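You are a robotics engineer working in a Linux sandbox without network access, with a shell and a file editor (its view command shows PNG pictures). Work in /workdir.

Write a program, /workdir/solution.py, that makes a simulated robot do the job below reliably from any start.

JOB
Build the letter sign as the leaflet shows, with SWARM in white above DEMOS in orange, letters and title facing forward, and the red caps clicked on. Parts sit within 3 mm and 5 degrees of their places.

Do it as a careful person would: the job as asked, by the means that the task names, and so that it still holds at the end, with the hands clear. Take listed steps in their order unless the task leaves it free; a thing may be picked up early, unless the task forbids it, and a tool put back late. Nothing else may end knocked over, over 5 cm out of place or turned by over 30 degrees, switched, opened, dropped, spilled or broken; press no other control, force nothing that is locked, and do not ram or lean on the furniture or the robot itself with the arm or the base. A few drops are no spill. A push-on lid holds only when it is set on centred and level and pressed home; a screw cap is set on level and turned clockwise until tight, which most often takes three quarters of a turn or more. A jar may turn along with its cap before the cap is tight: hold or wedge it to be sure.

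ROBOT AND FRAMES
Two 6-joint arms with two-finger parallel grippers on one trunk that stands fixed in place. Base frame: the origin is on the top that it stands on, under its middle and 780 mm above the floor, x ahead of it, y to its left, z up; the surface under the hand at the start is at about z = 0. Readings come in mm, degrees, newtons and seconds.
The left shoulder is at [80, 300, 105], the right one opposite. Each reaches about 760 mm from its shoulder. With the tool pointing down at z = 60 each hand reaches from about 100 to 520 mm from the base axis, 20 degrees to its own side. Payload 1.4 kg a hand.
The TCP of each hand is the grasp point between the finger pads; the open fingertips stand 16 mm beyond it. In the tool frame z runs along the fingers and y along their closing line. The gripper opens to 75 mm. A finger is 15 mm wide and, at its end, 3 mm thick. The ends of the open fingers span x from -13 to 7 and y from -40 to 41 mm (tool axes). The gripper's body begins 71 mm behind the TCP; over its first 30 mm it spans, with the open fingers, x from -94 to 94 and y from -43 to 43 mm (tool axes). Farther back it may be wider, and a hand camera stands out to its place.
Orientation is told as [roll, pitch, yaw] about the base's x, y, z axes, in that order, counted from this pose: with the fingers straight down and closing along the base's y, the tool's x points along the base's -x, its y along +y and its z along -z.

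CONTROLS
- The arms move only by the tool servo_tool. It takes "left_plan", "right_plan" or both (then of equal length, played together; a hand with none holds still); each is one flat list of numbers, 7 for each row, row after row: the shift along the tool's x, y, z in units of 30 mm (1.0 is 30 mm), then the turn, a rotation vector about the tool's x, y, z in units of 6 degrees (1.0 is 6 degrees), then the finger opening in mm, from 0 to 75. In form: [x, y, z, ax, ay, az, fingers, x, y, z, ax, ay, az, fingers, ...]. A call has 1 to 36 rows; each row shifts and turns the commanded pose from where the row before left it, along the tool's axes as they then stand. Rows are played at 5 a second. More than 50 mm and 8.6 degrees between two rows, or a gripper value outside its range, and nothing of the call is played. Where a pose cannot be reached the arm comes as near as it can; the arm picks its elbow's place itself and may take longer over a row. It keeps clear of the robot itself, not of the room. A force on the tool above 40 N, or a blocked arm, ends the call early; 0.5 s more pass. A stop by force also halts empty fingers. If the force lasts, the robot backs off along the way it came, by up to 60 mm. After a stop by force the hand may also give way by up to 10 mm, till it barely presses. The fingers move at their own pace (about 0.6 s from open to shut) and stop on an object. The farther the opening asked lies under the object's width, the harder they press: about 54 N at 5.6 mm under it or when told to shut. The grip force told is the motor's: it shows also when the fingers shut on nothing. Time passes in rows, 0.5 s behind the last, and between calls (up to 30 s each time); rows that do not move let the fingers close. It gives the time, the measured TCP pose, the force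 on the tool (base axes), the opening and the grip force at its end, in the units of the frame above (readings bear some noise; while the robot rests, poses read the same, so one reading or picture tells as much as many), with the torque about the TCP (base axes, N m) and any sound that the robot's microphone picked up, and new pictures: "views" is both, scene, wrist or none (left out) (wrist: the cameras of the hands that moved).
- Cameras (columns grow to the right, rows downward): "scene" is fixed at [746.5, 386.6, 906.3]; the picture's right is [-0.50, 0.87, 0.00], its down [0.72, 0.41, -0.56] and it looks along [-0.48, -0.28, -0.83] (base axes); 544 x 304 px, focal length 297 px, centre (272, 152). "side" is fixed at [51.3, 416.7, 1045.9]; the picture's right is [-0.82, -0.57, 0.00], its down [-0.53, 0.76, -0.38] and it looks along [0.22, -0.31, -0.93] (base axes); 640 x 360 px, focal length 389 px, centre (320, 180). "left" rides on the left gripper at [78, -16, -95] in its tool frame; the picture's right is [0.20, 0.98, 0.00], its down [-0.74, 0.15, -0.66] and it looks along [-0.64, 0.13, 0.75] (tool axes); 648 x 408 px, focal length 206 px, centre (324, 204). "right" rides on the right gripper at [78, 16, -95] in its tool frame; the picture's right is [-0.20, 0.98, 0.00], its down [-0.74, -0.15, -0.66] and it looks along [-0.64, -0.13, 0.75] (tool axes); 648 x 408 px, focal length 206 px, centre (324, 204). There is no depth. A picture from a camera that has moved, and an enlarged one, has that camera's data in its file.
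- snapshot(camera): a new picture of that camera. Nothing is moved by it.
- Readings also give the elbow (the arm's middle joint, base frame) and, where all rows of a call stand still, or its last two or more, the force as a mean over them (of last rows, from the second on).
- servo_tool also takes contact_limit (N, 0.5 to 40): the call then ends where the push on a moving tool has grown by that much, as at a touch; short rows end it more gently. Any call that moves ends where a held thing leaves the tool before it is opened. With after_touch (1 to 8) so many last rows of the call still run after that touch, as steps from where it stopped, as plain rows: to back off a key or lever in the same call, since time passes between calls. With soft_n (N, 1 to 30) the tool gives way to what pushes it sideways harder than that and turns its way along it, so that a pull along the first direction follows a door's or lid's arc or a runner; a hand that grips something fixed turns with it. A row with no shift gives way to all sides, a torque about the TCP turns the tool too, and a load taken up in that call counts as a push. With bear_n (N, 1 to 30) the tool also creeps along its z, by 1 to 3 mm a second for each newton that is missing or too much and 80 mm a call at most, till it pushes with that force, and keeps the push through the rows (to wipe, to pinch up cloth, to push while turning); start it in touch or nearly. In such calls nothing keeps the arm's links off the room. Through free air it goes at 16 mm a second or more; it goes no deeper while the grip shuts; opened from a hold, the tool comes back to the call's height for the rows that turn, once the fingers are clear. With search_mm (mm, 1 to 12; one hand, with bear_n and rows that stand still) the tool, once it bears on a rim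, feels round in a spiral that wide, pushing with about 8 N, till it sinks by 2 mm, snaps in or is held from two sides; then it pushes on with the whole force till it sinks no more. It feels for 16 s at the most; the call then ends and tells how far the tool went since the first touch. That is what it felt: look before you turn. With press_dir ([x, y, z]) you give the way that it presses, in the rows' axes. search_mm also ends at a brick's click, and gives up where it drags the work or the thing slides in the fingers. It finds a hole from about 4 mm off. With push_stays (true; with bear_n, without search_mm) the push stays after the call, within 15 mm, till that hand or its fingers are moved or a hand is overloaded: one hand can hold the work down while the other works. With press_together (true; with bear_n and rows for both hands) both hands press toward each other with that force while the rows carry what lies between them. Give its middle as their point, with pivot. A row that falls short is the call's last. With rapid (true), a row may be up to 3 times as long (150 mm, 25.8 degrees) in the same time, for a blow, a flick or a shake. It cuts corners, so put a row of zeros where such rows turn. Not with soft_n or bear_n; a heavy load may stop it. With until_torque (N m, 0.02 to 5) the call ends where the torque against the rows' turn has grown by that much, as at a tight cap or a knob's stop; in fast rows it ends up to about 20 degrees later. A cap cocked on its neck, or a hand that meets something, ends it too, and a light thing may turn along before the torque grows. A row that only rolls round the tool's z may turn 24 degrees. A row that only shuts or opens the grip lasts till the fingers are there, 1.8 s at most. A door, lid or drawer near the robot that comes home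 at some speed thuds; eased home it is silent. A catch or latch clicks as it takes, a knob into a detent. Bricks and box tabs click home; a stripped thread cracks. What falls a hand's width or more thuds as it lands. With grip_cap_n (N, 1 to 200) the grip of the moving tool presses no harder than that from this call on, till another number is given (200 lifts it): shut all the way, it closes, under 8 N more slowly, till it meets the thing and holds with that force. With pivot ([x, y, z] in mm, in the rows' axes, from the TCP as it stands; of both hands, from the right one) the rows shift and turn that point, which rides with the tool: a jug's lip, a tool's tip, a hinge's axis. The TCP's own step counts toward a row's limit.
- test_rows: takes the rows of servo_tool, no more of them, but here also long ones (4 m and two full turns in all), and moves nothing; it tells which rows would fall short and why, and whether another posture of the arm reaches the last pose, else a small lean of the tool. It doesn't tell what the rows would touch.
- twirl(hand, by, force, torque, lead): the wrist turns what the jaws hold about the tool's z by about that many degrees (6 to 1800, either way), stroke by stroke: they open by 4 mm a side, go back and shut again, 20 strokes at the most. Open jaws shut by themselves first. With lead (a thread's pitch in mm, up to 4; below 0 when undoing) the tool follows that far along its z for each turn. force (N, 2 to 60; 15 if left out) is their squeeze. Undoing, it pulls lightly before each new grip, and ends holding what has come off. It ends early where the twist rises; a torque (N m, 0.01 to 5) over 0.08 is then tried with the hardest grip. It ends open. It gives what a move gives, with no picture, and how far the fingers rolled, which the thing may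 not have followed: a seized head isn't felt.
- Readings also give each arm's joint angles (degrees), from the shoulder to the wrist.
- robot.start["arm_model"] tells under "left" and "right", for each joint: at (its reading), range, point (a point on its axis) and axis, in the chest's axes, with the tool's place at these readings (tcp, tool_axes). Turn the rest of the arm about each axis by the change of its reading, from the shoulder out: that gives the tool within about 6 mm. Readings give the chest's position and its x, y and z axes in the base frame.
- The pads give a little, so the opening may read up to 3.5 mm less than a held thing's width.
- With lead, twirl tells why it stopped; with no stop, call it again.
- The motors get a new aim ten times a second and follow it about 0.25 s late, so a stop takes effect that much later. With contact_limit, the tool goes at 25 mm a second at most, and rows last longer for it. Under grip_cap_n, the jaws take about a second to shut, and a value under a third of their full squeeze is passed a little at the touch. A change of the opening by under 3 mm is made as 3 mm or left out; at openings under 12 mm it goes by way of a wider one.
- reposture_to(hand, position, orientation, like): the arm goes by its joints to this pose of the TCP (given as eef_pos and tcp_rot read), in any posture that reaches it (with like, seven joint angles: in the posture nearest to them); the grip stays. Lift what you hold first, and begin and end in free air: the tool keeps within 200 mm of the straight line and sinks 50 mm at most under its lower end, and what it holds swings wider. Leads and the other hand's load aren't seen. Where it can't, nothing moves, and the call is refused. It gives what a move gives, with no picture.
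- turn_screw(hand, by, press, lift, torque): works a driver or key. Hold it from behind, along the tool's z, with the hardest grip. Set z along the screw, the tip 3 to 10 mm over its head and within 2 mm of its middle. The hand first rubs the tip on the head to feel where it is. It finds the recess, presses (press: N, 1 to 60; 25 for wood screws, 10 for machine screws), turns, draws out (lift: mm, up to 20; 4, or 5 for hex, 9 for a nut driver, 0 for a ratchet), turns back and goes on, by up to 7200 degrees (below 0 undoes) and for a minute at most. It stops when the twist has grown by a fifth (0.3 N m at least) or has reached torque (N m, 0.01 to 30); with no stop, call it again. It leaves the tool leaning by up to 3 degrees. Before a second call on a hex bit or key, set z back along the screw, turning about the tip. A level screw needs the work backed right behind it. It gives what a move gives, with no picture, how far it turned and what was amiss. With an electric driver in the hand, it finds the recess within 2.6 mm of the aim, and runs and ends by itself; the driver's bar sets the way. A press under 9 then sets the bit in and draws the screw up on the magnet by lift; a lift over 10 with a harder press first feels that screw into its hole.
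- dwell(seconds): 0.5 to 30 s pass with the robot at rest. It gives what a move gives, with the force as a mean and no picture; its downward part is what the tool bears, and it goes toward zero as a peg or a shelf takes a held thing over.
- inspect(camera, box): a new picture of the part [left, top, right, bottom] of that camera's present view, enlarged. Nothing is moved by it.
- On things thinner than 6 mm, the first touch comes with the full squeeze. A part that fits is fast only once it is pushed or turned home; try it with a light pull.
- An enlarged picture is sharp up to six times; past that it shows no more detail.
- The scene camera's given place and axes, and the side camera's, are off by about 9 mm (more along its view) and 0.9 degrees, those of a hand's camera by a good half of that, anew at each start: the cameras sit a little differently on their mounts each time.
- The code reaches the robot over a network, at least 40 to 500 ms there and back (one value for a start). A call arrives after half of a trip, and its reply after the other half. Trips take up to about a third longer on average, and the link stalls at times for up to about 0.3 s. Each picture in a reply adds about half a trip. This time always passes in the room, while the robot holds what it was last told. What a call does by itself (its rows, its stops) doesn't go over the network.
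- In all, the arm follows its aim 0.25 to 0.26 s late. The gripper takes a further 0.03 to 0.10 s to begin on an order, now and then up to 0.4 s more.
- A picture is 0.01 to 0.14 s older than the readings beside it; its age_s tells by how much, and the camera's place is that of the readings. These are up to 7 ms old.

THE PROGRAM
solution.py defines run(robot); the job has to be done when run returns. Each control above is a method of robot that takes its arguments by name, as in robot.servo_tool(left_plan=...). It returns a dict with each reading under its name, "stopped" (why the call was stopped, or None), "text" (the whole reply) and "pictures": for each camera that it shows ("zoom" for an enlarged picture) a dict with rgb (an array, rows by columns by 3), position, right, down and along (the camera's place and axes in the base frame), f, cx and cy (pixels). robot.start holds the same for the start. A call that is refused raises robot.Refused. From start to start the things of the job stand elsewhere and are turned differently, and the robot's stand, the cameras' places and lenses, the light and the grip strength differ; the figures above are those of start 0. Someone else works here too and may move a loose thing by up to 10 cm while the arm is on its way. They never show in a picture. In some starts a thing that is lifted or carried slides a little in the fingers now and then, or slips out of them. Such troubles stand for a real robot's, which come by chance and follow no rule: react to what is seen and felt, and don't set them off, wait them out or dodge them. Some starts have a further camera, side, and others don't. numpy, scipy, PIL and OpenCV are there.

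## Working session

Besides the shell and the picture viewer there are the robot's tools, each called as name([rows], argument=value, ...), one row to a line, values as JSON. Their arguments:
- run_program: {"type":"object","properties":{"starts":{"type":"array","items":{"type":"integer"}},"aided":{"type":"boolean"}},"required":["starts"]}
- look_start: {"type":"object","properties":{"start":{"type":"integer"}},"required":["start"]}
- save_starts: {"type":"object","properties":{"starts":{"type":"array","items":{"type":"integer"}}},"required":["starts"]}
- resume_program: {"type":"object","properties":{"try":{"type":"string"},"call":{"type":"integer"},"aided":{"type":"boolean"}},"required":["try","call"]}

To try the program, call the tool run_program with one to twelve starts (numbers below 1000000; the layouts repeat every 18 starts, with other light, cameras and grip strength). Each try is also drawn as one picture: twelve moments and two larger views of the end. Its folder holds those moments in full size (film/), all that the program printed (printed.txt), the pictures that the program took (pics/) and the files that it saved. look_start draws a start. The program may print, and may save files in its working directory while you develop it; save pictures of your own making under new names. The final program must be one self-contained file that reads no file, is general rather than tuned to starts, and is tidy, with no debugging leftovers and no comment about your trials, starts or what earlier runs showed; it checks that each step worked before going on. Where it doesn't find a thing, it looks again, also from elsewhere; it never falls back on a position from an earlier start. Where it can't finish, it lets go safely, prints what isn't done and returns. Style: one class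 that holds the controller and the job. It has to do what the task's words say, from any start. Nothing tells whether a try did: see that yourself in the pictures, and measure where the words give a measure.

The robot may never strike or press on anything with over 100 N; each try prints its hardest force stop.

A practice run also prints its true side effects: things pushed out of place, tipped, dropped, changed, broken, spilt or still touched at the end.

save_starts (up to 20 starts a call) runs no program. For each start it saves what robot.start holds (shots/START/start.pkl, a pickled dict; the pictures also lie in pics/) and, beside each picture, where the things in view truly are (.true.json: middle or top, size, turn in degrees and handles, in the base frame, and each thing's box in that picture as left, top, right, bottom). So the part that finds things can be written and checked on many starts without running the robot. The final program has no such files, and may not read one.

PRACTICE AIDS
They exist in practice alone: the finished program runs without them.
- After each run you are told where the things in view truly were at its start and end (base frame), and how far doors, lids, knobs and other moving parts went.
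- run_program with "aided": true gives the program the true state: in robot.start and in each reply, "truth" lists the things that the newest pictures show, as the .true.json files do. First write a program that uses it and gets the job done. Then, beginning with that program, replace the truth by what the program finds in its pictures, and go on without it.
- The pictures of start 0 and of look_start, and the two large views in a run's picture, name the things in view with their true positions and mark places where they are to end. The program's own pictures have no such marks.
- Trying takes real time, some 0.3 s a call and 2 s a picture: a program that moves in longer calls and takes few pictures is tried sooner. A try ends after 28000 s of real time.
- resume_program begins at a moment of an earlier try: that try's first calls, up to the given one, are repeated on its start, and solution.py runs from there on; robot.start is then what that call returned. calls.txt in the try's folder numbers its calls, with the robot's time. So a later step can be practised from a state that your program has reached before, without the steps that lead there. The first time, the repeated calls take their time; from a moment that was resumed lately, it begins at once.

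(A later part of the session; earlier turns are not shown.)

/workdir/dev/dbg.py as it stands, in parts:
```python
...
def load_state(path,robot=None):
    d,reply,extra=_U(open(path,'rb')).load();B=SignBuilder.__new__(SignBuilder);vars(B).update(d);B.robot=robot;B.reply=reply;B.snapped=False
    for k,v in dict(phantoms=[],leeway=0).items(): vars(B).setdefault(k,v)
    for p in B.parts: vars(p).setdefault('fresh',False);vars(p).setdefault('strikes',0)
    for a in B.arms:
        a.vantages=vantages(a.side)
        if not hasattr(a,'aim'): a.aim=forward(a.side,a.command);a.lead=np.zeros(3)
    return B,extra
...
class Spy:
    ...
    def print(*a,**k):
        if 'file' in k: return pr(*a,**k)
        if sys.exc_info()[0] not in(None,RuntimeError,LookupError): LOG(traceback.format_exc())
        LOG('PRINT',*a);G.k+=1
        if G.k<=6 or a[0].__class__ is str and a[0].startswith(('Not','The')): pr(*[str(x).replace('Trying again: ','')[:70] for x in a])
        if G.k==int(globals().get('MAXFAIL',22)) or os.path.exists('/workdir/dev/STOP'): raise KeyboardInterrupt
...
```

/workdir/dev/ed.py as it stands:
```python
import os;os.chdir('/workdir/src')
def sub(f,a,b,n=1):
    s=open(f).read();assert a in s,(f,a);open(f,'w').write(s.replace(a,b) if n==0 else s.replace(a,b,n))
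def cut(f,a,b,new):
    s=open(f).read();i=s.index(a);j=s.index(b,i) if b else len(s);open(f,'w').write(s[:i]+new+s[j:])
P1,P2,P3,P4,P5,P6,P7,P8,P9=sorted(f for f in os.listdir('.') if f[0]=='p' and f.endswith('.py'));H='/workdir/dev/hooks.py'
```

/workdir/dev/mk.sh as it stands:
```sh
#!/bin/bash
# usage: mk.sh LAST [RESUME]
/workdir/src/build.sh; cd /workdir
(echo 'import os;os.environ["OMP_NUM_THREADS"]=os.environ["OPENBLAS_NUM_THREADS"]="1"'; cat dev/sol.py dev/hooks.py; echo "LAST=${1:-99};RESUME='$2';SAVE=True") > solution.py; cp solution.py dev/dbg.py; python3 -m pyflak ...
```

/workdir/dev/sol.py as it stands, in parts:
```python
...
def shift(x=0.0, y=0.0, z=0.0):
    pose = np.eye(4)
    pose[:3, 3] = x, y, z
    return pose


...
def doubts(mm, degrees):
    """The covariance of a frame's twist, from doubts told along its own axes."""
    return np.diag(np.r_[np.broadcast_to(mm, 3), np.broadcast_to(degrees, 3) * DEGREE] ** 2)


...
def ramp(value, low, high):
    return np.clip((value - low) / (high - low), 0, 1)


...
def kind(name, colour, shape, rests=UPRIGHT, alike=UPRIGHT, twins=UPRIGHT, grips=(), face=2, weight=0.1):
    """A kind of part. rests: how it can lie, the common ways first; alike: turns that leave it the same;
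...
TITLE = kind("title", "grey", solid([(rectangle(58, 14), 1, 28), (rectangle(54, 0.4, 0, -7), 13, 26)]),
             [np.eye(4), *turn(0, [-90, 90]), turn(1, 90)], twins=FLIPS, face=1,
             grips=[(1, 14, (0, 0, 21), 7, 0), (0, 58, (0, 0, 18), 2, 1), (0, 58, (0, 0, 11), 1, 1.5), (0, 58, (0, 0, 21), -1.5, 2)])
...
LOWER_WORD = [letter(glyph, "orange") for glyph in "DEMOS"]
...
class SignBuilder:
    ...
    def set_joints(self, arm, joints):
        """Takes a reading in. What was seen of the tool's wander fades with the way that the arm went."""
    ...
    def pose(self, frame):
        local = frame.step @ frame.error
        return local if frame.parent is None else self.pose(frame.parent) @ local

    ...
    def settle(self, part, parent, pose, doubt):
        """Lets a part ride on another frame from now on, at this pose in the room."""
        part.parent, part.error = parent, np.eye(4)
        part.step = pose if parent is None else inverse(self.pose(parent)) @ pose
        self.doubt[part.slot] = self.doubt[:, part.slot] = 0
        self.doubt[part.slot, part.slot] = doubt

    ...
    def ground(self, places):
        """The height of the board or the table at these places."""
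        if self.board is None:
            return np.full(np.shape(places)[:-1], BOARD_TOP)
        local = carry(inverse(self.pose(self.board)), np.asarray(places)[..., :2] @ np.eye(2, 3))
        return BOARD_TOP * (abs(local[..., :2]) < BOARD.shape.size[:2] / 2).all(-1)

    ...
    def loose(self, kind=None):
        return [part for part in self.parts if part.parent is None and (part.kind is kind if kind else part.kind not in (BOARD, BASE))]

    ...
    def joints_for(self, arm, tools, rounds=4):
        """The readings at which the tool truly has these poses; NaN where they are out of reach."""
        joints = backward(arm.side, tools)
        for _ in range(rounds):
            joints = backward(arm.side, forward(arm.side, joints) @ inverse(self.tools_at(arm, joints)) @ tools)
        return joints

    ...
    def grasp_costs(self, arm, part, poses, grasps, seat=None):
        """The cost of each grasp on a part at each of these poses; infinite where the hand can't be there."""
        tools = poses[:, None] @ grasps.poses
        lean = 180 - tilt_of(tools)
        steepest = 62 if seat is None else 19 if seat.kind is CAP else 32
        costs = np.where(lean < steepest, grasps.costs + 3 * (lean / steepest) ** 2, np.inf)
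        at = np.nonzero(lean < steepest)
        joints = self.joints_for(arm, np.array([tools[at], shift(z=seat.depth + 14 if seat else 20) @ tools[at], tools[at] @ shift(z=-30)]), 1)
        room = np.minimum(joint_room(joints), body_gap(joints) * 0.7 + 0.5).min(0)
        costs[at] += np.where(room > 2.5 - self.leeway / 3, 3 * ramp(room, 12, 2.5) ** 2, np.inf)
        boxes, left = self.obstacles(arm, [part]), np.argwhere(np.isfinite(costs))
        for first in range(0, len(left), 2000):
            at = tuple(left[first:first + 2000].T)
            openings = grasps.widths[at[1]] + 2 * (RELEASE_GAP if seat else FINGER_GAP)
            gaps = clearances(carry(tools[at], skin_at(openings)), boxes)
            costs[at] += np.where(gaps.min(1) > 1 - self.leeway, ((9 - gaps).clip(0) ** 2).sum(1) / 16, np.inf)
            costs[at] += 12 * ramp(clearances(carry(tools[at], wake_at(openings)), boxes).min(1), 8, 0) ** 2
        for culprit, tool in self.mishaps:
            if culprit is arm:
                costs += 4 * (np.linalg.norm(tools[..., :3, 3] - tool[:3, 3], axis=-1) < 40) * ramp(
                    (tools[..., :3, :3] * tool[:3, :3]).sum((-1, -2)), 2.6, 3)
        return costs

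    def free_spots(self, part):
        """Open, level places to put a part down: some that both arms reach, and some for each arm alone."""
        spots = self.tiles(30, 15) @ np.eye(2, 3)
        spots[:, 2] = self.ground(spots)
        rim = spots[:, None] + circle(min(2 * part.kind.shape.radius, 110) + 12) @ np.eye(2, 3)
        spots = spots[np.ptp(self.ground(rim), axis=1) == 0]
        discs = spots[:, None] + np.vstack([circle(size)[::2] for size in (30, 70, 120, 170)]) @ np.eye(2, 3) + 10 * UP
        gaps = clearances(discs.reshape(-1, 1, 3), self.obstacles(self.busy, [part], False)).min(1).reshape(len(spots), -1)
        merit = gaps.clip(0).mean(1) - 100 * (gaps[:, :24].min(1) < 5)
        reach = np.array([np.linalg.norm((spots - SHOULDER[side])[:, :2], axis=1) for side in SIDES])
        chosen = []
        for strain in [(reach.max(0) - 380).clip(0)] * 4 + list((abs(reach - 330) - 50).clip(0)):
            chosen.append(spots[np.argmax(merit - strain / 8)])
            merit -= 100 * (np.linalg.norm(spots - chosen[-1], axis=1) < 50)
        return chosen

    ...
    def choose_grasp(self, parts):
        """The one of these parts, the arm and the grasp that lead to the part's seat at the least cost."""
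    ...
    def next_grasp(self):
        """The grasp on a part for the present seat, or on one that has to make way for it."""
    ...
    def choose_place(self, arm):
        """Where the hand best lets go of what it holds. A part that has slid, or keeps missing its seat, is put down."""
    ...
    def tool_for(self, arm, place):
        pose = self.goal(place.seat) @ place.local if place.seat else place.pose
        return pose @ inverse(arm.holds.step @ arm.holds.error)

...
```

```bash
cd /workdir; cat src/p7*.py; sed -n 1,400p src/p1*.py
```

```text
    # ------------------------------------------------------------ room to move in

    def tools_at(self, arm, joints):
        """Where the tool truly is at these readings."""
        pose = self.pose(arm.links[0].parent)
        for i, (link, before, axis) in enumerate(zip(arm.links, (np.eye(4), *LINKS), JOINT_AXES)):
            pose = pose @ before @ turn(axis, joints[..., i]) @ link.error
        return pose @ (arm.flange.step @ arm.flange.error @ arm.tool.error)

    def joints_for(self, arm, tools, rounds=4):
        """The readings at which the tool truly has these poses; NaN where they are out of reach."""
        joints = backward(arm.side, tools)
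        for _ in range(rounds):
            joints = backward(arm.side, forward(arm.side, joints) @ inverse(self.tools_at(arm, joints)) @ tools)
        return joints

    def part_boxes(self, without=()):
        return [(pose @ place, half) for shape, pose in self.bodies([self.board, *without]) for place, half in shape.boxes]

    def obstacles(self, arm, without=(), ground=True):
        """The boxes that a hand keeps clear of. The other arm counts as parked."""
        behind = self.site @ shift(0, BOARD.shape.size[1] / 2 + 10) @ turn(0, 60)
        boxes = [(behind @ shift(0, 250, -100), (900, 250, 100)), *POST]
        for sign, each in zip((1, -1), self.arms):
            foot = shift(*self.pose(each.links[0].parent)[:2, 3])
            boxes += [(self.site @ shift(sign * (self.half_width + 100)), (100, 900, 900)), (foot, (40, 105, 4)), (foot, (44, 44, 140))]
        other = self.arms[arm is self.arms[0]]
        frames = joint_frames(other.side, parked(other.side))
        boxes += [(frames[-1] @ shift(0, 0, -110), (95, 62, 127)), (frames[2] @ shift(122, 0, 30), (160, 45, 65))]
        if ground:
            boxes += [(shift(z=-100), (2000, 2000, 100)), (self.site @ shift(z=3), BOARD.shape.size / 2)]
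        return boxes + self.part_boxes([arm.holds, *without, *self.ignored])

    def cloud(self, arm, webbed=True):
        """Points on a hand and on what it holds, in the tool's frame. webbed: also between empty fingertips."""
        if not arm.holds:
            return np.vstack([skin_at(arm.opening), lattice([0], np.linspace(-0.4, 0.4, 7 * webbed) * arm.opening, FINGER[:1, 0])])
        points = arm.holds.kind.shape.points
        return np.vstack([skin_at(arm.width), carry(arm.holds.step @ arm.holds.error, points[::len(points) // 160 + 1])])

    def way_out(self, arm, tool, away, least=0):
        """How far the hand has to go from this pose, in this direction, to be in the clear."""
        distances = np.arange(least, least + 100, 4.0)
        tools = np.array([shift(*away * distance) @ tool for distance in distances])
        room, clear = (clearances(carry(tools, self.cloud(arm, webbed)), self.obstacles(arm)).min(1).clip(None, 13)
                       for webbed in (False, True))
        joints = self.joints_for(arm, tools)
        guard = body_gap(joints)
        free = (joint_room(joints) > 1.5) & (guard >= min(guard[0], 3)) & (room >= min(room[0] - 1.5, 4))
        reached = np.logical_and.accumulate(free)
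        return distances[np.argmax(np.where(reached, clear, -np.inf))]

    # ------------------------------------------------------------ moving

    def servo(self, arm, rows, **options):
        self.note(self.robot.servo_tool(**{arm.side + "_plan": np.ravel(rows).tolist()}, **options))
        self.snapped |= any(sound in str(self.reply.get("heard")) for sound in ("snap", "click"))
        stopped = self.reply["stopped"]
        if stopped or options:
            self.rejoin(arm, arm.joints)
        if arm.holds and self.reply[arm.side + "_opening"] < arm.width - 6:
            part, arm.holds = arm.holds, None
            self.lose(part)
            raise RuntimeError(f"the {part.kind.name} slipped out of the fingers")
        if stopped and not options:
            raise RuntimeError(stopped)

    def play(self, arm, way):
        """Commands these postures, one a row."""
        rows, way = [], np.clip(way, LOWEST + 0.3, HIGHEST - 0.3)
        for pose in shift(*arm.lead) @ forward(arm.side, way):
            for step in between(arm.aim, pose, int(row_share(arm.aim, pose, 48, 8.3)) + 1):
                twist, arm.aim = to_twist(inverse(arm.aim) @ step), step
                rows.append([*twist[:3] / 30, *twist[3:] / DEGREE / 6, arm.opening])
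        arm.command = way[-1]
        for first in range(0, len(rows), 36):
            self.servo(arm, rows[first:first + 36])

    def rejoin(self, arm, joints):
        """Goes to a posture by its absolute pose, after which the command is known exactly."""
        tool = forward(arm.side, joints)
        self.note(self.robot.reposture_to(
            hand=arm.side, position=tool[:3, 3].tolist(), like=list(self.reply[arm.side + "_joint angles"]),
            orientation=Rotation.from_matrix((tool @ DOWN)[:3, :3]).as_euler("xyz", degrees=True).tolist()))
        arm.command, arm.aim, arm.lead = joints, tool, np.zeros(3)

    def force(self, arm):
        return np.linalg.norm(self.reply[arm.side + "_force"])

    def yielding(self, arm, newtons, point=(0, 0, 0)):
        """How far the joints give way to an upward force at a point of the tool."""
        force = self.pose(arm.tool)[2, :3] * newtons
        return tool_jacobian(arm.side, arm.joints).T @ np.r_[force, np.cross(point, force)] / STIFFNESS

    def sag(self, arm):
        """How much the command has to be ahead for the weight of a held part."""
        if not arm.holds:
            return np.zeros(6)
        return self.yielding(arm, arm.holds.kind.weight, carry(arm.holds.step @ arm.holds.error, arm.holds.kind.shape.middle))

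    def follow(self, arm, way, directions):
        """Goes along these postures, with each joint's command ahead by its dead band.
        What the arm still lacks at the end, in free air, goes into the next commands."""
        self.play(arm, way + self.sag(arm) + arm.bias + directions * dead_band(way[-1]))
        surplus = (way[-1] - arm.joints) * (abs(np.atleast_2d(directions)[-1]) > 0.9)
        lack = (forward(arm.side, way[-1]) - forward(arm.side, arm.joints))[:3, 3]
        if self.force(arm) < 4.5 and abs(surplus).max() < 2.5:
            arm.bias = (arm.bias + 0.07 * surplus.clip(-0.6, 0.6)).clip(-0.4, 0.4)
            arm.lead = (arm.lead + 0.15 * lack + 0.4 * (lack - lack.clip(-1.8, 1.8)) * [1, 1, lack[2] > 0]).clip(-10, 10)

    def glide(self, arm, tool, step=7):
        """Goes straight to a pose."""
        start = self.pose(arm.tool)
        way = self.joints_for(arm, between(start, tool, int(row_share(start, tool, step, step / 4)) + 1))
        if not joint_room(way).min() > 0:
            raise RuntimeError("the pose is out of reach")
        move = way[-1] - arm.joints
        self.follow(arm, way[[*range(len(way)), -1]], np.sign(move) * ramp(abs(move), 0.02, 0.12))

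    def arch(self, arm, goal):
        """A way to a posture that keeps clear of everything, and high where it can."""
        ends, cloud, boxes = np.array([arm.joints, goal]), self.cloud(arm), self.obstacles(arm)
        share = np.linspace(0, 1, 50)[:, None]
        blend = np.hstack([(1 - share) ** 3, 3 * share * (1 - share) ** 2, 3 * share ** 2 * (1 - share), share ** 3])
        lifts = sorted(itertools.product((0, 10, 22, 40), repeat=2), key=sum)
        best = Record(lack=np.inf)
        for i in range(300):
            if i < len(lifts):
                bends = ends - np.outer(lifts[i], [0, 1, 0, 0, 0, 0])
            else:
                bends = best.bends + CHANCE.normal(size=(2, 6)) * CHANCE.choice([0, 0, 0.4, 1.5], (2, 6)) * [10, 8, 12, 12, 10, 40]
            bends = bends.clip(LOWEST + 2, HIGHEST - 2)
            way = blend @ np.array([ends[0], *bends, ends[1]])
            clouds = carry(self.tools_at(arm, way), cloud)
            gone = np.r_[0, np.cumsum(np.linalg.norm(np.diff(clouds, axis=0), axis=2).max(1))]
            gaps, height, lack = clearances(clouds, boxes).min(1), clouds[..., 2].min(1), 0
            for room, wanted, weight in ((gaps, 24, 1), (body_gap(way), 12, 1), (height, 70, 0.1), (height - self.floor, 24, 0.5)):
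                asked = np.minimum(room[0] + 0.2 * gone, room[-1] + 0.2 * (gone[-1] - gone)).clip(None, wanted + 2) - 2
                lack += weight * np.linalg.norm((asked - room).clip(0), 6)
            if lack < best.lack:
                best = Record(lack=lack, bends=bends, way=way, clear=gaps.min() > min(gaps[0], gaps[-1], 10) - 3 - self.leeway)
            if best.clear and best.lack <= i / 12:
                break
        if not best.clear:
            raise LookupError("no clear way was found")
        return best.way

    def travel(self, arm, goal):
        """Goes to a posture through free air. The other arm is parked first."""
        self.note(self.reply)
        if arm is not self.busy:
            self.travel(self.busy, parked(self.busy.side))
        if arm is not self.busy or np.linalg.norm(arm.lead) > 3:
            self.busy = arm
            self.rejoin(arm, arm.joints + self.sag(arm))
        way = self.arch(arm, goal)
        tools = forward(arm.side, way)
        speed = (30, 7) if arm.holds else (42, 7.8)
        rows = np.r_[0, np.cumsum([row_share(*pair, *speed) + 1e-6 for pair in zip(tools, tools[1:])])]
        steps = np.cumsum([0.3, 0.7, *[1] * max(0, int(rows[-1]) - 1), 0.7, 0.3, 0])
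        way = np.array([np.interp(steps / steps[-1] * rows[-1], rows, angles) for angles in way.T]).T
        directions = np.tanh(np.diff(way[:-1], axis=0, prepend=[arm.joints]) / 0.05)
        self.follow(arm, way, directions[[*range(len(directions)), -1]])
        arm.links_at = read_joints(self.reply, arm.side) - PLAY * directions[-1]
        self.note(self.reply)
        shortfall = row_share(forward(arm.side, arm.joints), tools[-1], 8, 2.5)
        if shortfall > 1:
            self.rejoin(arm, arm.joints)
        if shortfall > 2:
            raise LookupError("the arm fell short of its goal")

    def relax(self, arm):
        """Commands the posture that the arm has, so that it presses on nothing."""
        self.play(arm, [arm.joints + self.sag(arm) + arm.bias])

    def set_fingers(self, arm, opening):
        """Opens or shuts the fingers with the arm slack, and tells their opening."""
        self.relax(arm)
        arm.opening = min(opening, WIDE_OPEN)
        self.play(arm, [arm.command] * 2)
        return self.reply[arm.side + "_opening"]

    def withdraw(self, arm, least=0):
        """Lifts what the hand holds, or draws the empty fingers back."""
        tool = self.pose(arm.tool)
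        away = UP if arm.holds else -tool[:3, 2]
        distance = self.way_out(arm, tool, away, least)
        if distance:
            self.glide(arm, shift(*away * distance) @ tool, 10)
"""Builds the letter sign with two arms, guided by the cameras on their hands.

The hands first survey the table. The parts are recognised by their outlines, and the same pictures
calibrate the arms. Then the parts are moved in the leaflet's order. Each is measured before the grip,
in the hand and over its seat, and checked once it is let go.

Lengths are in mm, joint angles in degrees, poses are 4 x 4 matrices, and a twist is a small shift and
a small turn (radians) along a frame's own axes. A part's frame has its origin in the middle of its
underside, x in the reading direction, y to the back and z up.
"""
import contextlib
import itertools
from types import SimpleNamespace

import cv2
import numpy as np
from scipy.linalg import block_diag
from scipy.spatial import cKDTree
from scipy.spatial.transform import Rotation

# Records are equal only to themselves, so they can be looked up in lists.
Record = type("Record", (SimpleNamespace,), {"__eq__": object.__eq__, "__ne__": object.__ne__, "__hash__": object.__hash__})
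SIDES = ("left", "right")
BOARD_TOP = 6.0
DEGREE = np.pi / 180
UP = np.array([0, 0, 1.0])


# ---------------------------------------------------------------- poses

def shift(x=0.0, y=0.0, z=0.0):
    pose = np.eye(4)
    pose[:3, 3] = x, y, z
    return pose


def turn(axis, degrees):
    """A turn about x (0), y (1) or z (2); an array of angles gives an array of poses."""
    angle = np.radians(degrees)
    pose = np.zeros(np.shape(angle) + (4, 4))
    a, b = (axis + 1) % 3, (axis + 2) % 3
    pose[..., axis, axis] = pose[..., 3, 3] = 1
    pose[..., a, a] = pose[..., b, b] = np.cos(angle)
    pose[..., b, a] = np.sin(angle)
    pose[..., a, b] = -pose[..., b, a]
    return pose


def inverse(pose):
    back = np.array(pose)
    back[..., :3, :3] = np.swapaxes(pose[..., :3, :3], -1, -2)
    back[..., :3, 3:] = -back[..., :3, :3] @ pose[..., :3, 3:]
    return back


def carry(pose, points):
    """Points of a frame as seen from outside it."""
    return np.asarray(points, float) @ np.swapaxes(pose[..., :3, :3], -1, -2) + (
        pose[:3, 3] if pose.ndim == 2 else pose[..., None, :3, 3])


def from_twist(twist):
    pose = shift(*twist[:3])
    pose[:3, :3] = cv2.Rodrigues(np.array(twist[3:], float))[0]
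    return pose


def to_twist(pose):
    return np.r_[pose[:3, 3], Rotation.from_matrix(pose[:3, :3]).as_rotvec()]


def adjoint(pose):
    """Turns a twist of the frame at this pose into a twist of the outer frame."""
    x, y, z = pose[:3, 3]
    out = np.zeros((6, 6))
    out[:3, :3] = out[3:, 3:] = pose[:3, :3]
    out[:3, 3:] = np.array([[0, -z, y], [z, 0, -x], [-y, x, 0]]) @ pose[:3, :3]
    return out


def spread(pose, across, height, tilt, yaw):
    """The covariance of a frame's twist, from doubts told along the room's axes (mm and degrees)."""
    into = np.kron(np.eye(2), pose[:3, :3].T)
    return into @ doubts([across, across, height], [tilt, tilt, yaw]) @ into.T


def between(start, end, count):
    """Poses on the straight way to end, without start."""
    twist = to_twist(inverse(start) @ end)
    return np.array([start @ from_twist(twist * (i + 1) / count) for i in range(count)])


def doubts(mm, degrees):
    """The covariance of a frame's twist, from doubts told along its own axes."""
    return np.diag(np.r_[np.broadcast_to(mm, 3), np.broadcast_to(degrees, 3) * DEGREE] ** 2)


def lattice(*axes):
    return np.stack(np.meshgrid(*axes, indexing="ij"), -1).reshape(-1, len(axes))


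def unit(vectors):
    return vectors / (np.linalg.norm(vectors, axis=-1, keepdims=True) + 1e-9)


def ramp(value, low, high):
    return np.clip((value - low) / (high - low), 0, 1)


def box_gaps(points, half):
    """The distance of points from a box round the origin; negative inside it."""
    gaps = abs(points) - half
    return np.linalg.norm(gaps.clip(0), axis=-1) + gaps.max(-1).clip(None, 0)


def yaw_of(pose):
    return np.degrees(np.arctan2(pose[1, 0], pose[0, 0]))


def tilt_of(pose):
    return np.degrees(np.arccos(np.clip(pose[..., 2, 2], -1, 1)))


# ---------------------------------------------------------------- the arms

DOWN = np.diag([-1.0, 1, -1, 1])
SHOULDER = {"left": np.array([60.0, 300, 105]), "right": np.array([60.0, -300, 105])}
JOINT_SIGN = {"left": np.array([-1, 1, 1, 1, 1, 1]), "right": np.array([1, 1, 1, 1, -1, -1])}
JOINT_AXES = (2, 1, 1, 1, 0, 2)
LINKS = (shift(20), shift(z=264), shift(245, 0, 60), shift(z=-74), shift(), shift(-44, 0, -166.3) @ DOWN)
LOWEST = np.array([-148.0, -88, -88, -178, -88, -118])
HIGHEST = np.array([148.0, 118, 85, -2, 88, 118])
# The play of each joint's gear, to either side (degrees), and its stiffness (N mm a degree).
PLAY = np.array([0.16, 0.04, 0.015, 0.09, 0.085, 0.03])
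STIFFNESS = np.array([80, 80, 80, 10, 10, 10]) * 1000 * DEGREE
# The post between the arms, as boxes (pose, half its size).
POST = [(shift(20), (48, 48, 54)), (shift(20), (37, 37, 102)), (shift(), (44, 24, 900))]
# The hand as the controller's guard takes it: balls (x, y, z, radius) in the tool's frame.
HAND_BALLS = np.array([(x, sign * y, z, radius) for sign in (1, -1)
                       for x, y, z, radius in ((1, 40, 4, 7), (-14, 28, -56, 38), (77, 11, -106, 19), (-64, 33, -63, 32))])


def joint_frames(side, joints):
    """The frames of the six joints and of the tool."""
    joints = np.asarray(joints, float)
    frame, frames = shift(*SHOULDER[side]), []
    for i, (axis, link) in enumerate(zip(JOINT_AXES, LINKS)):
        frames.append(frame @ turn(axis, joints[..., i]))
        frame = frames[-1] @ link
    return frames + [frame]


def forward(side, joints):
    return joint_frames(side, joints)[-1]


def backward(side, tool):
    """The elbow-up joint angles for tool poses; NaN where they are out of reach."""
    wrist = tool[..., :3, 3] + tool[..., :3, :3] @ [-44, 0, -166.3] - SHOULDER[side]
    swing = np.degrees(np.arctan2(wrist[..., 1], wrist[..., 0]))
    hand = turn(2, -swing) @ tool @ DOWN
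    pitch = np.arctan2(hand[..., 0, 2], hand[..., 2, 2])
    out = np.hypot(wrist[..., 0], wrist[..., 1]) - 20 + 74 * np.sin(pitch)
    up = wrist[..., 2] + 74 * np.cos(pitch)
    upper, fore = 264, np.hypot(245, 60)
    cosine = (out ** 2 + up ** 2 - upper ** 2 - fore ** 2) / (2 * upper * fore)
    bend = np.arccos(np.where(abs(cosine) < 1, cosine, np.nan))
    lift = np.arctan2(out, up) - np.arctan2(fore * np.sin(bend), upper + fore * np.cos(bend))
    elbow = bend - np.arctan2(245, 60)
    roll = -np.arcsin(np.clip(hand[..., 1, 2], -1, 1))
    twirl = np.arctan2(hand[..., 1, 0], hand[..., 1, 1])
    return np.degrees(np.stack([swing * DEGREE, lift, elbow, pitch - lift - elbow, roll, twirl], -1))


def joint_room(joints):
    """Degrees left to the nearest limit; a nearly stretched elbow counts as one."""
    room = np.minimum(joints - LOWEST, HIGHEST - joints).min(-1)
    return np.nan_to_num(np.minimum(room, joints[..., 2] + 62), nan=-90)


def body_gap(joints):
    """How far the hand is from the room that the controller keeps free round the arms' feet and this arm's own links."""
    frames = joint_frames("left", joints)
    balls = carry(frames[-1], HAND_BALLS[:, :3])
    feet = abs(balls - [55, 300, 0])
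    feet[..., 1] = np.minimum(feet[..., 1], 570 - feet[..., 1])
    gaps = (box_gaps(feet, [24, 89, 51]) - 17,
            box_gaps(carry(inverse(frames[0]), balls) - [14, 0, -105], [19, 0, 111]) - 33,
            box_gaps(carry(inverse(frames[1]), balls) - [1, 0, 132], [11, 15, 132]) - 27)
    return np.nan_to_num((np.min(gaps, 0) - HAND_BALLS[:, 3]).min(-1))


def tool_jacobian(side, joints):
    """The tool's twist for one radian of each joint."""
    frames = joint_frames(side, joints)
    back = inverse(frames[-1])
    return np.stack([adjoint(back @ frame)[:, 3 + axis] for frame, axis in zip(frames, JOINT_AXES)], 1)


def dead_band(joints):
    """How far friction and play keep each moving joint behind its command."""
    return PLAY + [0.24, 0.55 + 0.0095 * max(joints[1], 0), 0.45, 0.45, 0.45, 0.3]


def parked(side):
    return np.array([8.0 if side == "left" else -8.0, -22, 5, -22, 0, 0])


def row_share(start, end, mm, degrees):
    """How many rows of this size the way between two poses takes."""
    twist = to_twist(inverse(start) @ end)
    return max(np.linalg.norm(twist[:3]) / mm, np.linalg.norm(twist[3:]) / DEGREE / degrees)


def read_tool(reply, side):
    pose = shift(*reply[side + "_eef_pos"])
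    pose[:3, :3] = Rotation.from_euler("xyz", reply[side + "_tcp_rot"], degrees=True).as_matrix()
    return pose @ DOWN


def read_joints(reply, side):
    """The joint angles, taken from the tool's pose, whose reading is the finer one."""
    told = np.array(reply[side + "_joint angles"])[[0, 1, 3, 4, 5, 6]] - [0, 0, 90, 90, 90, 0]
    told = told * JOINT_SIGN[side]
    solved = backward(side, read_tool(reply, side))
    return solved if np.abs(told - solved).max() < 0.5 else told


# ---------------------------------------------------------------- the hands

# A finger's cross-sections: z, x from, x to and thickness. y counts outward from the pad.
FINGER = np.array([(16.2, -6.5, 5.2, 2.7), (-12.3, -30, 6.2, 6.8), (-38, -51, 6.4, 17.2), (-52, -94, 6.4, 24.7),
                   (-66, -94, 6.4, 24.7)])
WIDE_OPEN = 75


def hand_skin():
    """Points on a shut hand, and the way that each goes for a millimetre of opening."""
    finger = []
    for z in (16.2, *range(11, -67, -7)):
        far, near, thick = (np.interp(-z, -FINGER[:, 0], column) for column in FINGER.T[1:])
        finger += [(x, thick, z) for x in np.linspace(far, near, int((near - far) / 8) + 2)] + [(far, 0, z), (near, 0, z)]
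    body = [lattice(np.linspace(-94, 12, 14), np.linspace(-43, 43, 11), [-60]),
            lattice(np.linspace(-94, 12, 6), [-43, 0, 43], [-78, -95]),
            lattice(np.linspace(22, 93, 8), np.linspace(-29, 29, 7), [-82]), lattice([40, 66, 93], [-29, 0, 29], [-110]),
            lattice([-84, -44, -4], [-40, 0, 40], [-150, -200])]
    points = np.vstack([finger, np.array(finger) * [1, -1, 1], *body])
    moves = np.zeros_like(points)
    moves[:2 * len(finger), 1] = np.repeat([0.5, -0.5], len(finger))
    return points, moves


SKIN, SKIN_MOVES = hand_skin()
FAR = 30.0


def skin_at(opening):
    return SKIN + SKIN_MOVES * np.asarray(opening)[..., None, None]


def wake_at(opening):
    """Points that the hand's widest part and its camera pass as it comes in along its fingers."""
    fingers = lattice([-94, -60, -25, 6], [-1, 1], np.arange(-78, -165, -12.0))
    camera = lattice([93], [-29, -10, 10, 29], np.arange(-82, -145, -12.0))
    widening = np.vstack([fingers * [0, 1, 0], 0 * camera])
    return np.vstack([fingers, camera]) + widening * (np.asarray(opening)[..., None, None] / 2 + FINGER[-1, 3] - 1)


def clearances(clouds, boxes):
    """The distance, up to FAR, of each cloud of points from each box, given as (pose, half its size)."""
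    points = clouds.reshape(-1, 3).astype("f4")
    x, y, z = points.T.copy()
    least = np.full((len(boxes), len(clouds)), FAR)
    for row, (pose, half) in zip(least, boxes):
        middle, reach = pose[:3, 3].tolist(), (abs(pose[:3, :3]) @ half + FAR).tolist()
        near = np.flatnonzero((z < middle[2] + reach[2]) & (abs(x - middle[0]) < reach[0]) & (abs(y - middle[1]) < reach[1]))
        gaps = abs((points[near] - middle) @ pose[:3, :3]).T - np.reshape(half, (3, 1))
        np.minimum.at(row, near // clouds.shape[1], np.linalg.norm(gaps.clip(0), axis=0) + gaps.max(0).clip(None, 0))
    return least.T
```

```bash
cd /workdir; for r in runs/046_start120 runs/044_start102 runs/0*_start84 runs/0*_start66 runs/0*_start48; do echo == $r; sed -n '/SEAT 13 /,/SEAT 14 /p' $r/log.txt | grep "GRASP\|PLACE\|PRINT\|SEARCH \|IDENT\|SEAT" | cut -c1-170; done
```

```text
== runs/046_start120
[547 770s] SEAT 13 white R cpu 74
[547 770s] GRASP white R oM@[261 317  33] yaw89 tilt0 left cost 5.8 w21.8 lean 0 at [ 0.  0. 44.]
[558 814s] PLACE stage [135. -70.   0.] tilt 0 lean 0
[567 831s] GRASP white R wR@[175 308  12] yaw-91 tilt89 left cost 23.7 w50.0 lean 19 at [ 0. 15.  3.]
[576 856s] PLACE stage [ 78. 110.  12.] tilt 89 lean 19
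[578 869s] PRINT Trying again: the arm fell short of its goal
[578 869s] PLACE stage [132. 110.  12.] tilt 89 lean 19
[587 890s] GRASP white R wR@[104 110  13] yaw-90 tilt89 left cost 13.5 w50.0 lean 47 at [ 0. 11. 20.]
[589 905s] PRINT Trying again: the arm fell short of its goal
[589 905s] GRASP white R wR@[104 110  13] yaw-90 tilt89 left cost 16.3 w50.0 lean 35 at [ 0. 13. 17.]
[597 932s] PRINT Trying again: the fingers met something beside the white R
[605 942s] IDENT wR@[105 110  13] yaw-90 tilt90 -> wR@[104 110  13] yaw-90 tilt89 [250, 252] wR 37/0.49 wA -65/0.24 wA -71/0.22
[605 942s] GRASP white R wR@[104 110  13] yaw-90 tilt89 left cost 17.5 w50.0 lean 47 at [ 0. 11. 20.]
[618 972s] PRINT Trying again: the fingers met something beside the white R
[626 982s] IDENT wR@[105 110  12] yaw-90 tilt90 -> wR@[105 109  13] yaw-91 tilt89 [259, 261] wR -5/0.39 wA -81/0.20 wW -84/0.19
[626 982s] GRASP white R wR@[105 109  13] yaw-91 tilt89 left cost 20.5 w50.0 lean 35 at [ 0. 13. 17.]
[634 1010s] PRINT Trying again: the fingers met something beside the white R
[642 1021s] IDENT wR@[105 110  13] yaw-90 tilt89 -> DROPPED [266, 268] wR 36/0.49 wA -54/0.26 wA -64/0.24
[642 1021s] SEARCH white R [132.12 109.31  12.09]
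[739 1233s] IDENT wR@[360  53  45] yaw77 tilt98 -> DROPPED [310, 312, 314] wA -139/0.10 wA -144/0.07 wW -148/0.09
[805 1389s] PRINT Trying again: no white R is in sight
[805 1389s] SEARCH white R None
[887 1560s] IDENT wR@[105 109  13] yaw-89 tilt89 -> wR@[105 109  13] yaw-91 tilt89 [383, 385] wR -21/0.35 wA -59/0.25 wA -63/0.24
[887 1560s] GRASP white R wR@[105 109  13] yaw-91 tilt89 left cost 21.5 w50.0 lean 1 at [ 0. 16.  8.]
[894 1582s] PLACE stage [405. 308.  18.] tilt 89 lean 2
[903 1602s] GRASP white R wR@[405 335  19] yaw180 tilt89 left cost 12.9 w50.0 lean 41 at [ 0. 12. 19.]
[910 1627s] PLACE stage [135.  65.   3.] tilt 12 lean 36
[919 1649s] GRASP white R wR@[135  64  27] yaw0 tilt0 right cost 0.5 w21.8 lean 12 at [ 0. -0. 44.]
[930 1670s] PLACE white R [325. -72.  90.] tilt 0 lean 12
[950 1693s] SEAT 14 white M cpu 307
== runs/044_start102
[462 561s] SEAT 13 white R cpu 64
[462 561s] GRASP white R oM@[262 316  33] yaw90 tilt0 left cost 5.8 w21.8 lean 0 at [ 0.  0. 44.]
[471 603s] PLACE stage [135. -70.   0.] tilt 0 lean 0
[480 619s] GRASP white R wR@[176 307  13] yaw-91 tilt89 left cost 23.6 w50.0 lean 19 at [ 0. 15.  3.]
[486 638s] PRINT Trying again: the fingers met something beside the white R
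[493 644s] IDENT wR@[176 307  12] yaw-91 tilt89 -> wR@[175 307  13] yaw-92 tilt89 [205, 207] wR 30/0.48 wA -64/0.24 wA -65/0.24
[493 644s] GRASP white R wR@[175 307  13] yaw-92 tilt89 left cost 27.6 w50.0 lean 19 at [ 0. 15.  3.]
[502 667s] PLACE stage [ 78. 110.  12.] tilt 89 lean 19
[504 680s] PRINT Trying again: the arm fell short of its goal
[504 680s] PLACE stage [405. 308.  26.] tilt 101 lean 7
[513 697s] GRASP white R wR@[406 335  19] yaw180 tilt89 left cost 12.9 w50.0 lean 41 at [ 0. 12. 19.]
[520 720s] PLACE stage [135.  65.   3.] tilt 12 lean 36
[529 740s] GRASP white R wR@[136  64  27] yaw0 tilt0 right cost 0.5 w21.8 lean 12 at [ 0. -0. 44.]
[540 758s] PLACE white R [326. -73.  90.] tilt 0 lean 12
[556 774s] SEAT 14 white M cpu 150
== runs/037_start84
[487 588s] SEAT 13 white R cpu 51
[487 588s] GRASP white R oM@[265 317  33] yaw89 tilt0 left cost 5.8 w21.8 lean 0 at [ 0.  0. 44.]
[496 623s] PLACE stage [135. -70.   0.] tilt 0 lean 0
[505 640s] GRASP white R wR@[179 307  12] yaw-92 tilt89 left cost 23.8 w50.0 lean 19 at [ 0. 15.  3.]
[511 656s] PRINT Trying again: the fingers met something beside the white R
[518 663s] IDENT wR@[179 308  12] yaw-91 tilt89 -> wR@[177 308  13] yaw-91 tilt89 [216, 218] wR 46/0.51 wA -33/0.31 wA -42/0.29
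[518 663s] GRASP white R wR@[177 308  13] yaw-91 tilt89 left cost 27.9 w50.0 lean 19 at [ 0. 15.  3.]
[526 680s] PRINT Trying again: the fingers met something beside the white R
[534 687s] IDENT wR@[179 308  12] yaw-91 tilt89 -> wR@[177 307  13] yaw-91 tilt89 [223, 225] wR 39/0.50 wA -33/0.31 wA -43/0.29
[534 687s] GRASP white R wR@[177 307  13] yaw-91 tilt89 left cost 31.8 w50.0 lean 19 at [ 0. 15.  3.]
[545 708s] PLACE stage [ 78. 110.  12.] tilt 89 lean 20
[547 721s] PRINT Trying again: the arm fell short of its goal
[547 721s] PLACE stage [405. 308.  26.] tilt 101 lean 8
[556 738s] GRASP white R wR@[404 336  19] yaw180 tilt89 left cost 12.9 w50.0 lean 41 at [ 0. 12. 19.]
[565 759s] PLACE stage [165.  20.   3.] tilt 12 lean 36
[575 781s] GRASP white R wR@[166  19  27] yaw0 tilt0 right cost 0.5 w21.8 lean 12 at [ 0. -0. 44.]
[586 799s] PLACE white R [330. -73.  90.] tilt 0 lean 12
[600 814s] SEAT 14 white M cpu 125
== runs/029_start66
[440 678s] SEAT 13 white R cpu 58
[440 678s] GRASP white R oM@[262 314  33] yaw90 tilt0 left cost 6.1 w21.8 lean 0 at [ 0.  0. 44.]
[449 716s] PLACE stage [125. -70.   0.] tilt 0 lean 0
[458 735s] GRASP white R wR@[176 304  13] yaw-91 tilt89 left cost 23.8 w50.0 lean 19 at [ 0. 15.  3.]
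[469 759s] PLACE stage [ 98. 125.  12.] tilt 89 lean 20
[478 779s] GRASP white R wR@[126 124  13] yaw90 tilt89 left cost 13.5 w50.0 lean 29 at [ 0. 14. 16.]
[488 804s] PLACE stage [170.  95.   3.] tilt 12 lean 48
[497 823s] GRASP white R wR@[171  94  27] yaw0 tilt0 right cost 0.5 w21.8 lean 12 at [ 0. -0. 44.]
[509 845s] PLACE white R [326. -75.  90.] tilt 0 lean 12
[525 865s] SEAT 14 white M cpu 106
== runs/027_start48
[468 628s] SEAT 13 white R cpu 68
[468 628s] GRASP white R oM@[265 317  33] yaw90 tilt0 left cost 6.0 w21.8 lean 0 at [ 0.  0. 44.]
[477 670s] PLACE stage [125. -70.   0.] tilt 0 lean 0
[486 687s] GRASP white R wR@[180 307  12] yaw-91 tilt89 left cost 23.8 w50.0 lean 19 at [ 0. 15.  3.]
[492 706s] PRINT Trying again: the fingers met something beside the white R
[500 714s] IDENT wR@[179 308  12] yaw-91 tilt89 -> wR@[179 308  13] yaw-91 tilt89 [209, 211] wR 2/0.41 wA -59/0.23 wR -77/0.21
[500 714s] GRASP white R wR@[179 308  13] yaw-91 tilt89 left cost 27.6 w50.0 lean 19 at [ 0. 15.  3.]
[508 736s] PLACE stage [ 98. 125.  12.] tilt 89 lean 20
[517 755s] GRASP white R wR@[126 126  13] yaw90 tilt89 left cost 13.1 w50.0 lean 29 at [ 0. 14. 16.]
[526 780s] PLACE stage [170.  35.   3.] tilt 12 lean 48
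[537 799s] GRASP white R wR@[170  34  27] yaw0 tilt0 right cost 0.5 w21.8 lean 12 at [ 0. -0. 44.]
[548 819s] PLACE white R [330. -72.  90.] tilt 0 lean 12
[562 834s] SEAT 14 white M cpu 140
```

```bash
cd /workdir/dev; cat t21.py; cat par.sh; cat > e_.py <<'E'
from ed import *
sub(P8,'''        spots = spots[np.ptp(self.ground(rim), axis=1) == 0]
''','''        spots = spots[(np.ptp(self.ground(rim), axis=1) == 0) & (spots[:, 0] > 125)]
''')
sub(P8,'''3 * ramp(room, 12, 2.5) ** 2, np.inf)
''','''3 * ramp(room, 12, 2.5) ** 2 + 5 * ramp(abs(joints[0, :, 0]), 95, 120), np.inf)
''')
E
python3 e_.py; ./mk.sh 99; cat > q5.py <<'E'
from rep import *
B,_=load_state('/workdir/runs/046_start120/state13.pkl');B.seat=B.seats[13];B.mishaps=[];B.leeway=0
g=B.next_grasp();print(g.part.kind.name,g.cost)
m=g.part;B.settle(m,None,shift(135,-70,0),doubts(1,1))
g=B.next_grasp();print(g.part.kind.name,g.cost)
E
python3 q5.py; timeout 560 ./par.sh t21.py 2>&1 | tail -40
```

```text
from t12 import *
import sol
n=[0];cl=sol.body_gap
def count(j):
    n[0]+=j.shape==(50,6);return cl(j)
sol.body_gap=count
def go(B,arm,q,log):
    if arm is not B.busy: go(B,B.busy,parked(B.busy.side),log);B.busy=arm
    n[0]=0
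    try:
        w=B.arch(arm,q);g=clearances(carry(B.tools_at(arm,w),B.cloud(arm)),B.obstacles(arm)).min(1);bg=cl(w).min()
        log.append((n[0],g.min(),min(g[0],g[-1]),bg))
    except RuntimeError: log.append((999,0,0,0))
    B.set_joints(arm,q)
def back(B,arm,least):
    tool=B.pose(arm.tool);away=UP if arm.holds else -tool[:3,2]
    B.set_joints(arm,B.joints_for(arm,shift(*away*B.way_out(arm,tool,away,least))@tool))
for s in map(int,sys.argv[1:]):
    B=world(s);t=time.time();out=[];log=[]
    for a in B.arms: B.set_joints(a,parked(a.side))
    for seat in B.seats[1:]:
        txt=''
        try:
            for hop in range(7):
                if not B.loose(seat.kind): txt='none';break
                B.seat=seat;g=B.next_grasp();txt+='' if g.part.kind is seat.kind else '!'+g.part.kind.name[-3:];arm,part=g.arm,g.part;tool=B.pose(part)@g.pose
                arm.opening=min(g.width+2*FINGER_GAP,75)
                go(B,arm,B.joints_for(arm,tool@shift(z=-B.way_out(arm,tool,-tool[:3,2],12))),log)
                B.set_joints(arm,B.joints_for(arm,tool));part.origin=B.pose(part)@g.alike;B.settle(part,arm.tool,part.origin,0);arm.holds,arm.width=part,g.width
                back(B,arm,8)
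                pl=B.choose_place(arm);t2=B.tool_for(arm,pl)
                go(B,arm,B.joints_for(arm,shift(z=B.way_out(arm,t2,UP,12+(seat.depth-pl.local[2,3] if pl.seat else 0)))@t2),log)
                B.set_joints(arm,B.joints_for(arm,t2));arm.holds=None;arm.opening=min(75,g.width+2*(RELEASE_GAP if pl.seat else FINGER_GAP))
                txt+=f'{arm.side[0]}{g.cost:.0f}'+(f'/{180-tilt_of(tool):.0f}>{180-tilt_of(t2):.0f}' if max(180-tilt_of(tool),180-tilt_of(t2))>14 else '')
                if pl.seat:
                    txt+='^' if pl.local[2,3] else '';B.settle(part,seat.on.part,B.goal(seat),0);seat.part=part;back(B,arm,15);break
                txt+=f'@{pl.rest[0,3]:.0f},{pl.rest[1,3]:.0f} ';B.settle(part,None,pl.rest,0);back(B,arm,15)
        except RuntimeError as e: txt+='FAIL '+str(e)[:20]
        if not seat.part:
            B.busy.holds=None
            if not B.loose(seat.kind): B.parts.append(B.add_frame(None,np.eye(4),0,kind=seat.kind))
            p=B.loose(seat.kind)[0];B.settle(p,seat.on.part,B.goal(seat),0);seat.part=p
        out+=[seat.name.split()[-1][:3]+':'+txt]*(txt.count('@')>1 or 'FAIL' in txt or '!' in txt)
    L=np.array(log)
    print(s,f'{time.time()-t:.0f}s',' '.join(out),'| arches',len(L),'iters mean',L[:,0].mean().round(),'hard',[tuple(int(v) for v in l) for l in L if l[0]>80 or l[1]<5 or l[3]<3],flush=True)
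#!/bin/bash
export OMP_NUM_THREADS=1 OPENBLAS_NUM_THREADS=1
cd /workdir/src; ./build.sh; cd ../dev
python3 $1 0 1 2 3 4 5 6 7 8 > /tmp/a.txt 2>&1 & python3 $1 9 10 11 12 13 14 15 16 17 > /tmp/b.txt 2>&1; wait; cat /tmp/a.txt /tmp/b.txt
orange M 5.813030924479481
white R 24.268668031038278
Still running in the background as job /tmp/bash_jobs.1000/ef8903f4060a (pid 16385).
```

```bash
cat /tmp/a.txt /tmp/b.txt; ps aux | grep t21 | head -3
```

```text
0 40s S:l22@188,547 l13/35>42@165,560 l1 | arches 54 iters mean 10.0 hard []
1 13s  | arches 50 iters mean 8.0 hard [(1, 4, 4, 114)]
2 14s  | arches 54 iters mean 8.0 hard []
3 14s  | arches 54 iters mean 8.0 hard []
4 19s  | arches 56 iters mean 10.0 hard []
5 12s  | arches 48 iters mean 11.0 hard []
6 21s  | arches 54 iters mean 5.0 hard []
7 16s  | arches 54 iters mean 8.0 hard []
8 101s cap:!e Dl5@135,-70 !e Rl5@135,65 l19/30>48@405,5 r1 | arches 56 iters mean 11.0 hard []
9 36s cap:l23@385,-3 l17/42>36@390,5 l5 | arches 52 iters mean 7.0 hard []
10 33s  | arches 60 iters mean 10.0 hard []
agent    16433  0.0  0.0   4320  2596 ?        S    23:10   0:00 grep t21
```

```bash
cd /workdir/dev; export OMP_NUM_THREADS=1 OPENBLAS_NUM_THREADS=1; (timeout 900 python3 t21.py 12 13 14 15 16 17 > /tmp/a.txt 2>&1 &); timeout 500 python3 t21.py 11 > /tmp/b.txt 2>&1; cat /tmp/a.txt /tmp/b.txt
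```

```text
12 93s R:!e Ml6@135,-70 l24/19>19@390,308 l13/41>36@135,65 r1 | arches 62 iters mean 9.0 hard [(4, 4, 4, 120)]
13 63s O:r26@345,-343 r13/41>36@135,-70 r1^ | arches 60 iters mean 10.0 hard []
14 31s  | arches 56 iters mean 10.0 hard []
15 13s  | arches 50 iters mean 11.0 hard []
16 11s  | arches 42 iters mean 12.0 hard []
17 11s  | arches 48 iters mean 9.0 hard []
```

```bash
cd /workdir; for r in runs/046_start119 runs/044_start101 runs/037_start83; do echo == $r; sed -n '/SEAT 1 /,/SEAT 2 /p' $r/log.txt | grep "GRASP\|PLACE\|PRINT\|SEARCH \|IDENT\|SEAT" | cut -c1-170; done; cd dev; cat > q5.py <<'E'
from rep import *
import time
B,_=load_state('/workdir/runs/046_start119/state1.pkl');B.seat=B.seats[1];B.mishaps=[]
for lw in (0,0.7,1.4,2.1,2.8):
    B.leeway=lw;t=time.time()
    g=B.choose_grasp(B.loose(TITLE));print(lw,g.part.kind.name,g.cost,round(time.time()-t),flush=True)
E
timeout 300 python3 q5.py
```

```text
== runs/046_start119
[121 175s] SEAT 1 title cpu 34
[121 175s] PRINT Trying again: no grasp on the title leads to its seat
[129 208s] IDENT title@[ 141 -259    7] yaw91 tilt90 -> title@[ 141 -258    7] yaw92 tilt90 [82, 84] title 292/0.56 title 60/0.71 title 29/0.55
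[129 208s] PRINT Trying again: no grasp on the title leads to its seat
[135 230s] IDENT title@[ 141 -258    7] yaw92 tilt90 -> title@[ 142 -258    7] yaw92 tilt90 [86, 88] title 283/0.53 title 61/0.71 title 60/0.70
[135 230s] GRASP title oE@[ 199 -224   33] yaw-88 tilt0 right cost 5.0 w21.8 lean 0 at [ 0.  0. 44.]
[142 274s] PLACE stage [105.  80.   0.] tilt 0 lean 0
[151 290s] PRINT Trying again: no grasp on the title leads to its seat
[157 312s] IDENT title@[ 141 -257    7] yaw91 tilt90 -> title@[ 142 -258    7] yaw92 tilt90 [94, 96] title 298/0.58 title 54/0.68 title 12/0.46
[157 312s] GRASP title wS@[ 280 -239   33] yaw-135 tilt0 right cost 6.0 w21.8 lean 6 at [ 0. -0. 44.]
[164 355s] PLACE stage [105. -70.   0.] tilt 0 lean 6
[173 369s] GRASP title title@[ 141 -258    7] yaw92 tilt90 right cost 36.6 w58.0 lean 36 at [ -0. -12.   2.]
[184 398s] PLACE stage [ 210. -190.   19.] tilt 102 lean 24
[193 418s] GRASP title title@[ 209 -206   13] yaw180 tilt90 right cost 15.2 w58.0 lean 36 at [ -0. -14.  31.]
[200 446s] PLACE stage [ 210. -205.    7.] tilt 12 lean 42
[209 466s] GRASP title title@[ 210 -205   20] yaw-120 tilt0 right cost 1.6 w14.0 lean 0 at [ 0.  0. 30.]
[216 478s] PLACE title [181.  35.  12.] tilt 0 lean 0
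[230 494s] SEAT 2 left riser cpu 221
== runs/044_start101
[121 142s] SEAT 1 title cpu 33
[121 142s] PRINT Trying again: no grasp on the title leads to its seat
[132 177s] IDENT title@[ 142 -260    7] yaw92 tilt90 -> title@[ 142 -260    7] yaw92 tilt90 [82, 84, 86] title 234/0.43 title 28/0.48 title 27/0.48
[132 177s] PRINT Trying again: no grasp on the title leads to its seat
[138 197s] IDENT title@[ 141 -260    7] yaw92 tilt90 -> title@[ 141 -260    7] yaw92 tilt90 [88, 90] title 165/0.45 title 25/0.53 title 24/0.52
[138 197s] GRASP title oE@[ 198 -226   33] yaw-88 tilt0 right cost 5.0 w21.8 lean 0 at [ 0.  0. 44.]
[147 238s] PLACE stage [105.  80.   0.] tilt 0 lean 0
[156 252s] GRASP title wS@[ 280 -241   33] yaw-135 tilt0 right cost 6.0 w21.8 lean 6 at [ 0. -0. 44.]
[165 292s] PLACE stage [105. -70.   0.] tilt 0 lean 6
[174 305s] GRASP title title@[ 140 -260    7] yaw91 tilt90 right cost 36.9 w58.0 lean 36 at [ -0. -12.   2.]
[183 330s] PLACE stage [ 210. -190.   19.] tilt 102 lean 24
[192 349s] GRASP title title@[ 210 -206   13] yaw180 tilt90 right cost 15.4 w58.0 lean 36 at [ -0. -14.  31.]
[199 376s] PLACE stage [ 210. -205.    7.] tilt 12 lean 42
[208 395s] GRASP title title@[ 209 -206   20] yaw-120 tilt0 right cost 1.6 w14.0 lean 0 at [ 0.  0. 30.]
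[215 407s] PLACE title [180.  33.  12.] tilt 0 lean 0
[231 420s] SEAT 2 left riser cpu 217
== runs/037_start83
0 title inf 5
0.7 title inf 4
1.4 title inf 4
2.1 title inf 4
2.8 title inf 5sed: can't read runs/037_start83/log.txt: No such file or directory
```

```bash
cd /workdir/dev; cat > e_.py <<'E'
from ed import *
sub(P8,'''        spots = spots[(np.ptp(self.ground(rim), axis=1) == 0) & (spots[:, 0] > 125)]
''','''        spots = spots[np.ptp(self.ground(rim), axis=1) == 0]
''')
sub(P8,'''3 * ramp(room, 12, 2.5) ** 2 + 5 * ramp(abs(joints[0, :, 0]), 95, 120), np.inf)
''','''3 * ramp(room, 12, 2.5) ** 2 + 8 * ramp(abs(joints[0, :, 0]), 90, 115), np.inf)
''')
E
python3 e_.py; ./mk.sh 99; cat > q5.py <<'E'
from rep import *
import sys
for run in sys.argv[1:]:
    B,_=load_state(f'/workdir/runs/{run}/state13.pkl');B.seat=B.seats[13];B.mishaps=[];B.leeway=0
    m=B.loose(LOWER_WORD[2])[0];B.settle(m,None,shift(135,-70,0),doubts(1,1))
    g=B.choose_grasp(B.loose(B.seat.kind));arm,part=g.arm,g.part;tool=B.pose(part)@g.pose
    B.set_joints(arm,B.joints_for(arm,tool));part.origin=B.pose(part)@g.alike;B.settle(part,arm.tool,part.origin,0);arm.holds,arm.width=part,g.width
    pl=B.choose_place(arm);print(run,g.cost,pl.pose[:3,3].round(),pl.cost,B.joints_for(arm,B.tool_for(arm,pl)).round(),flush=True)
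E
export OMP_NUM_THREADS=1 OPENBLAS_NUM_THREADS=1; timeout 400 python3 q5.py 046_start120 044_start102 037_start84 & timeout 400 python3 t21.py 12 0 13; wait
```

```text
046_start120 24.268668031038278 [405. 308.  26.] 18.873934761052574 [-11.  19.  14. -32.   9. -85.]
044_start102 24.132517305586298 [405. 308.  26.] 18.89039499363757 [-11.  18.  15. -32.   9. -85.]
037_start84 24.218460723165514 [405. 308.  26.] 18.878111356617516 [-11.  18.  16. -32.   9. -85.]
12 102s R:!e Ml6@120,-70 l24/19>19@390,308 l13/41>36@120,80 r1 | arches 62 iters mean 9.0 hard [(4, 4, 4, 120)]
0 59s S:r22@330,-193 r13/41>36@150,-70 l1 | arches 56 iters mean 10.0 hard []
13 73s O:r26@345,-343 r13/41>36@135,-70 r1^ | arches 60 iters mean 10.0 hard []
```

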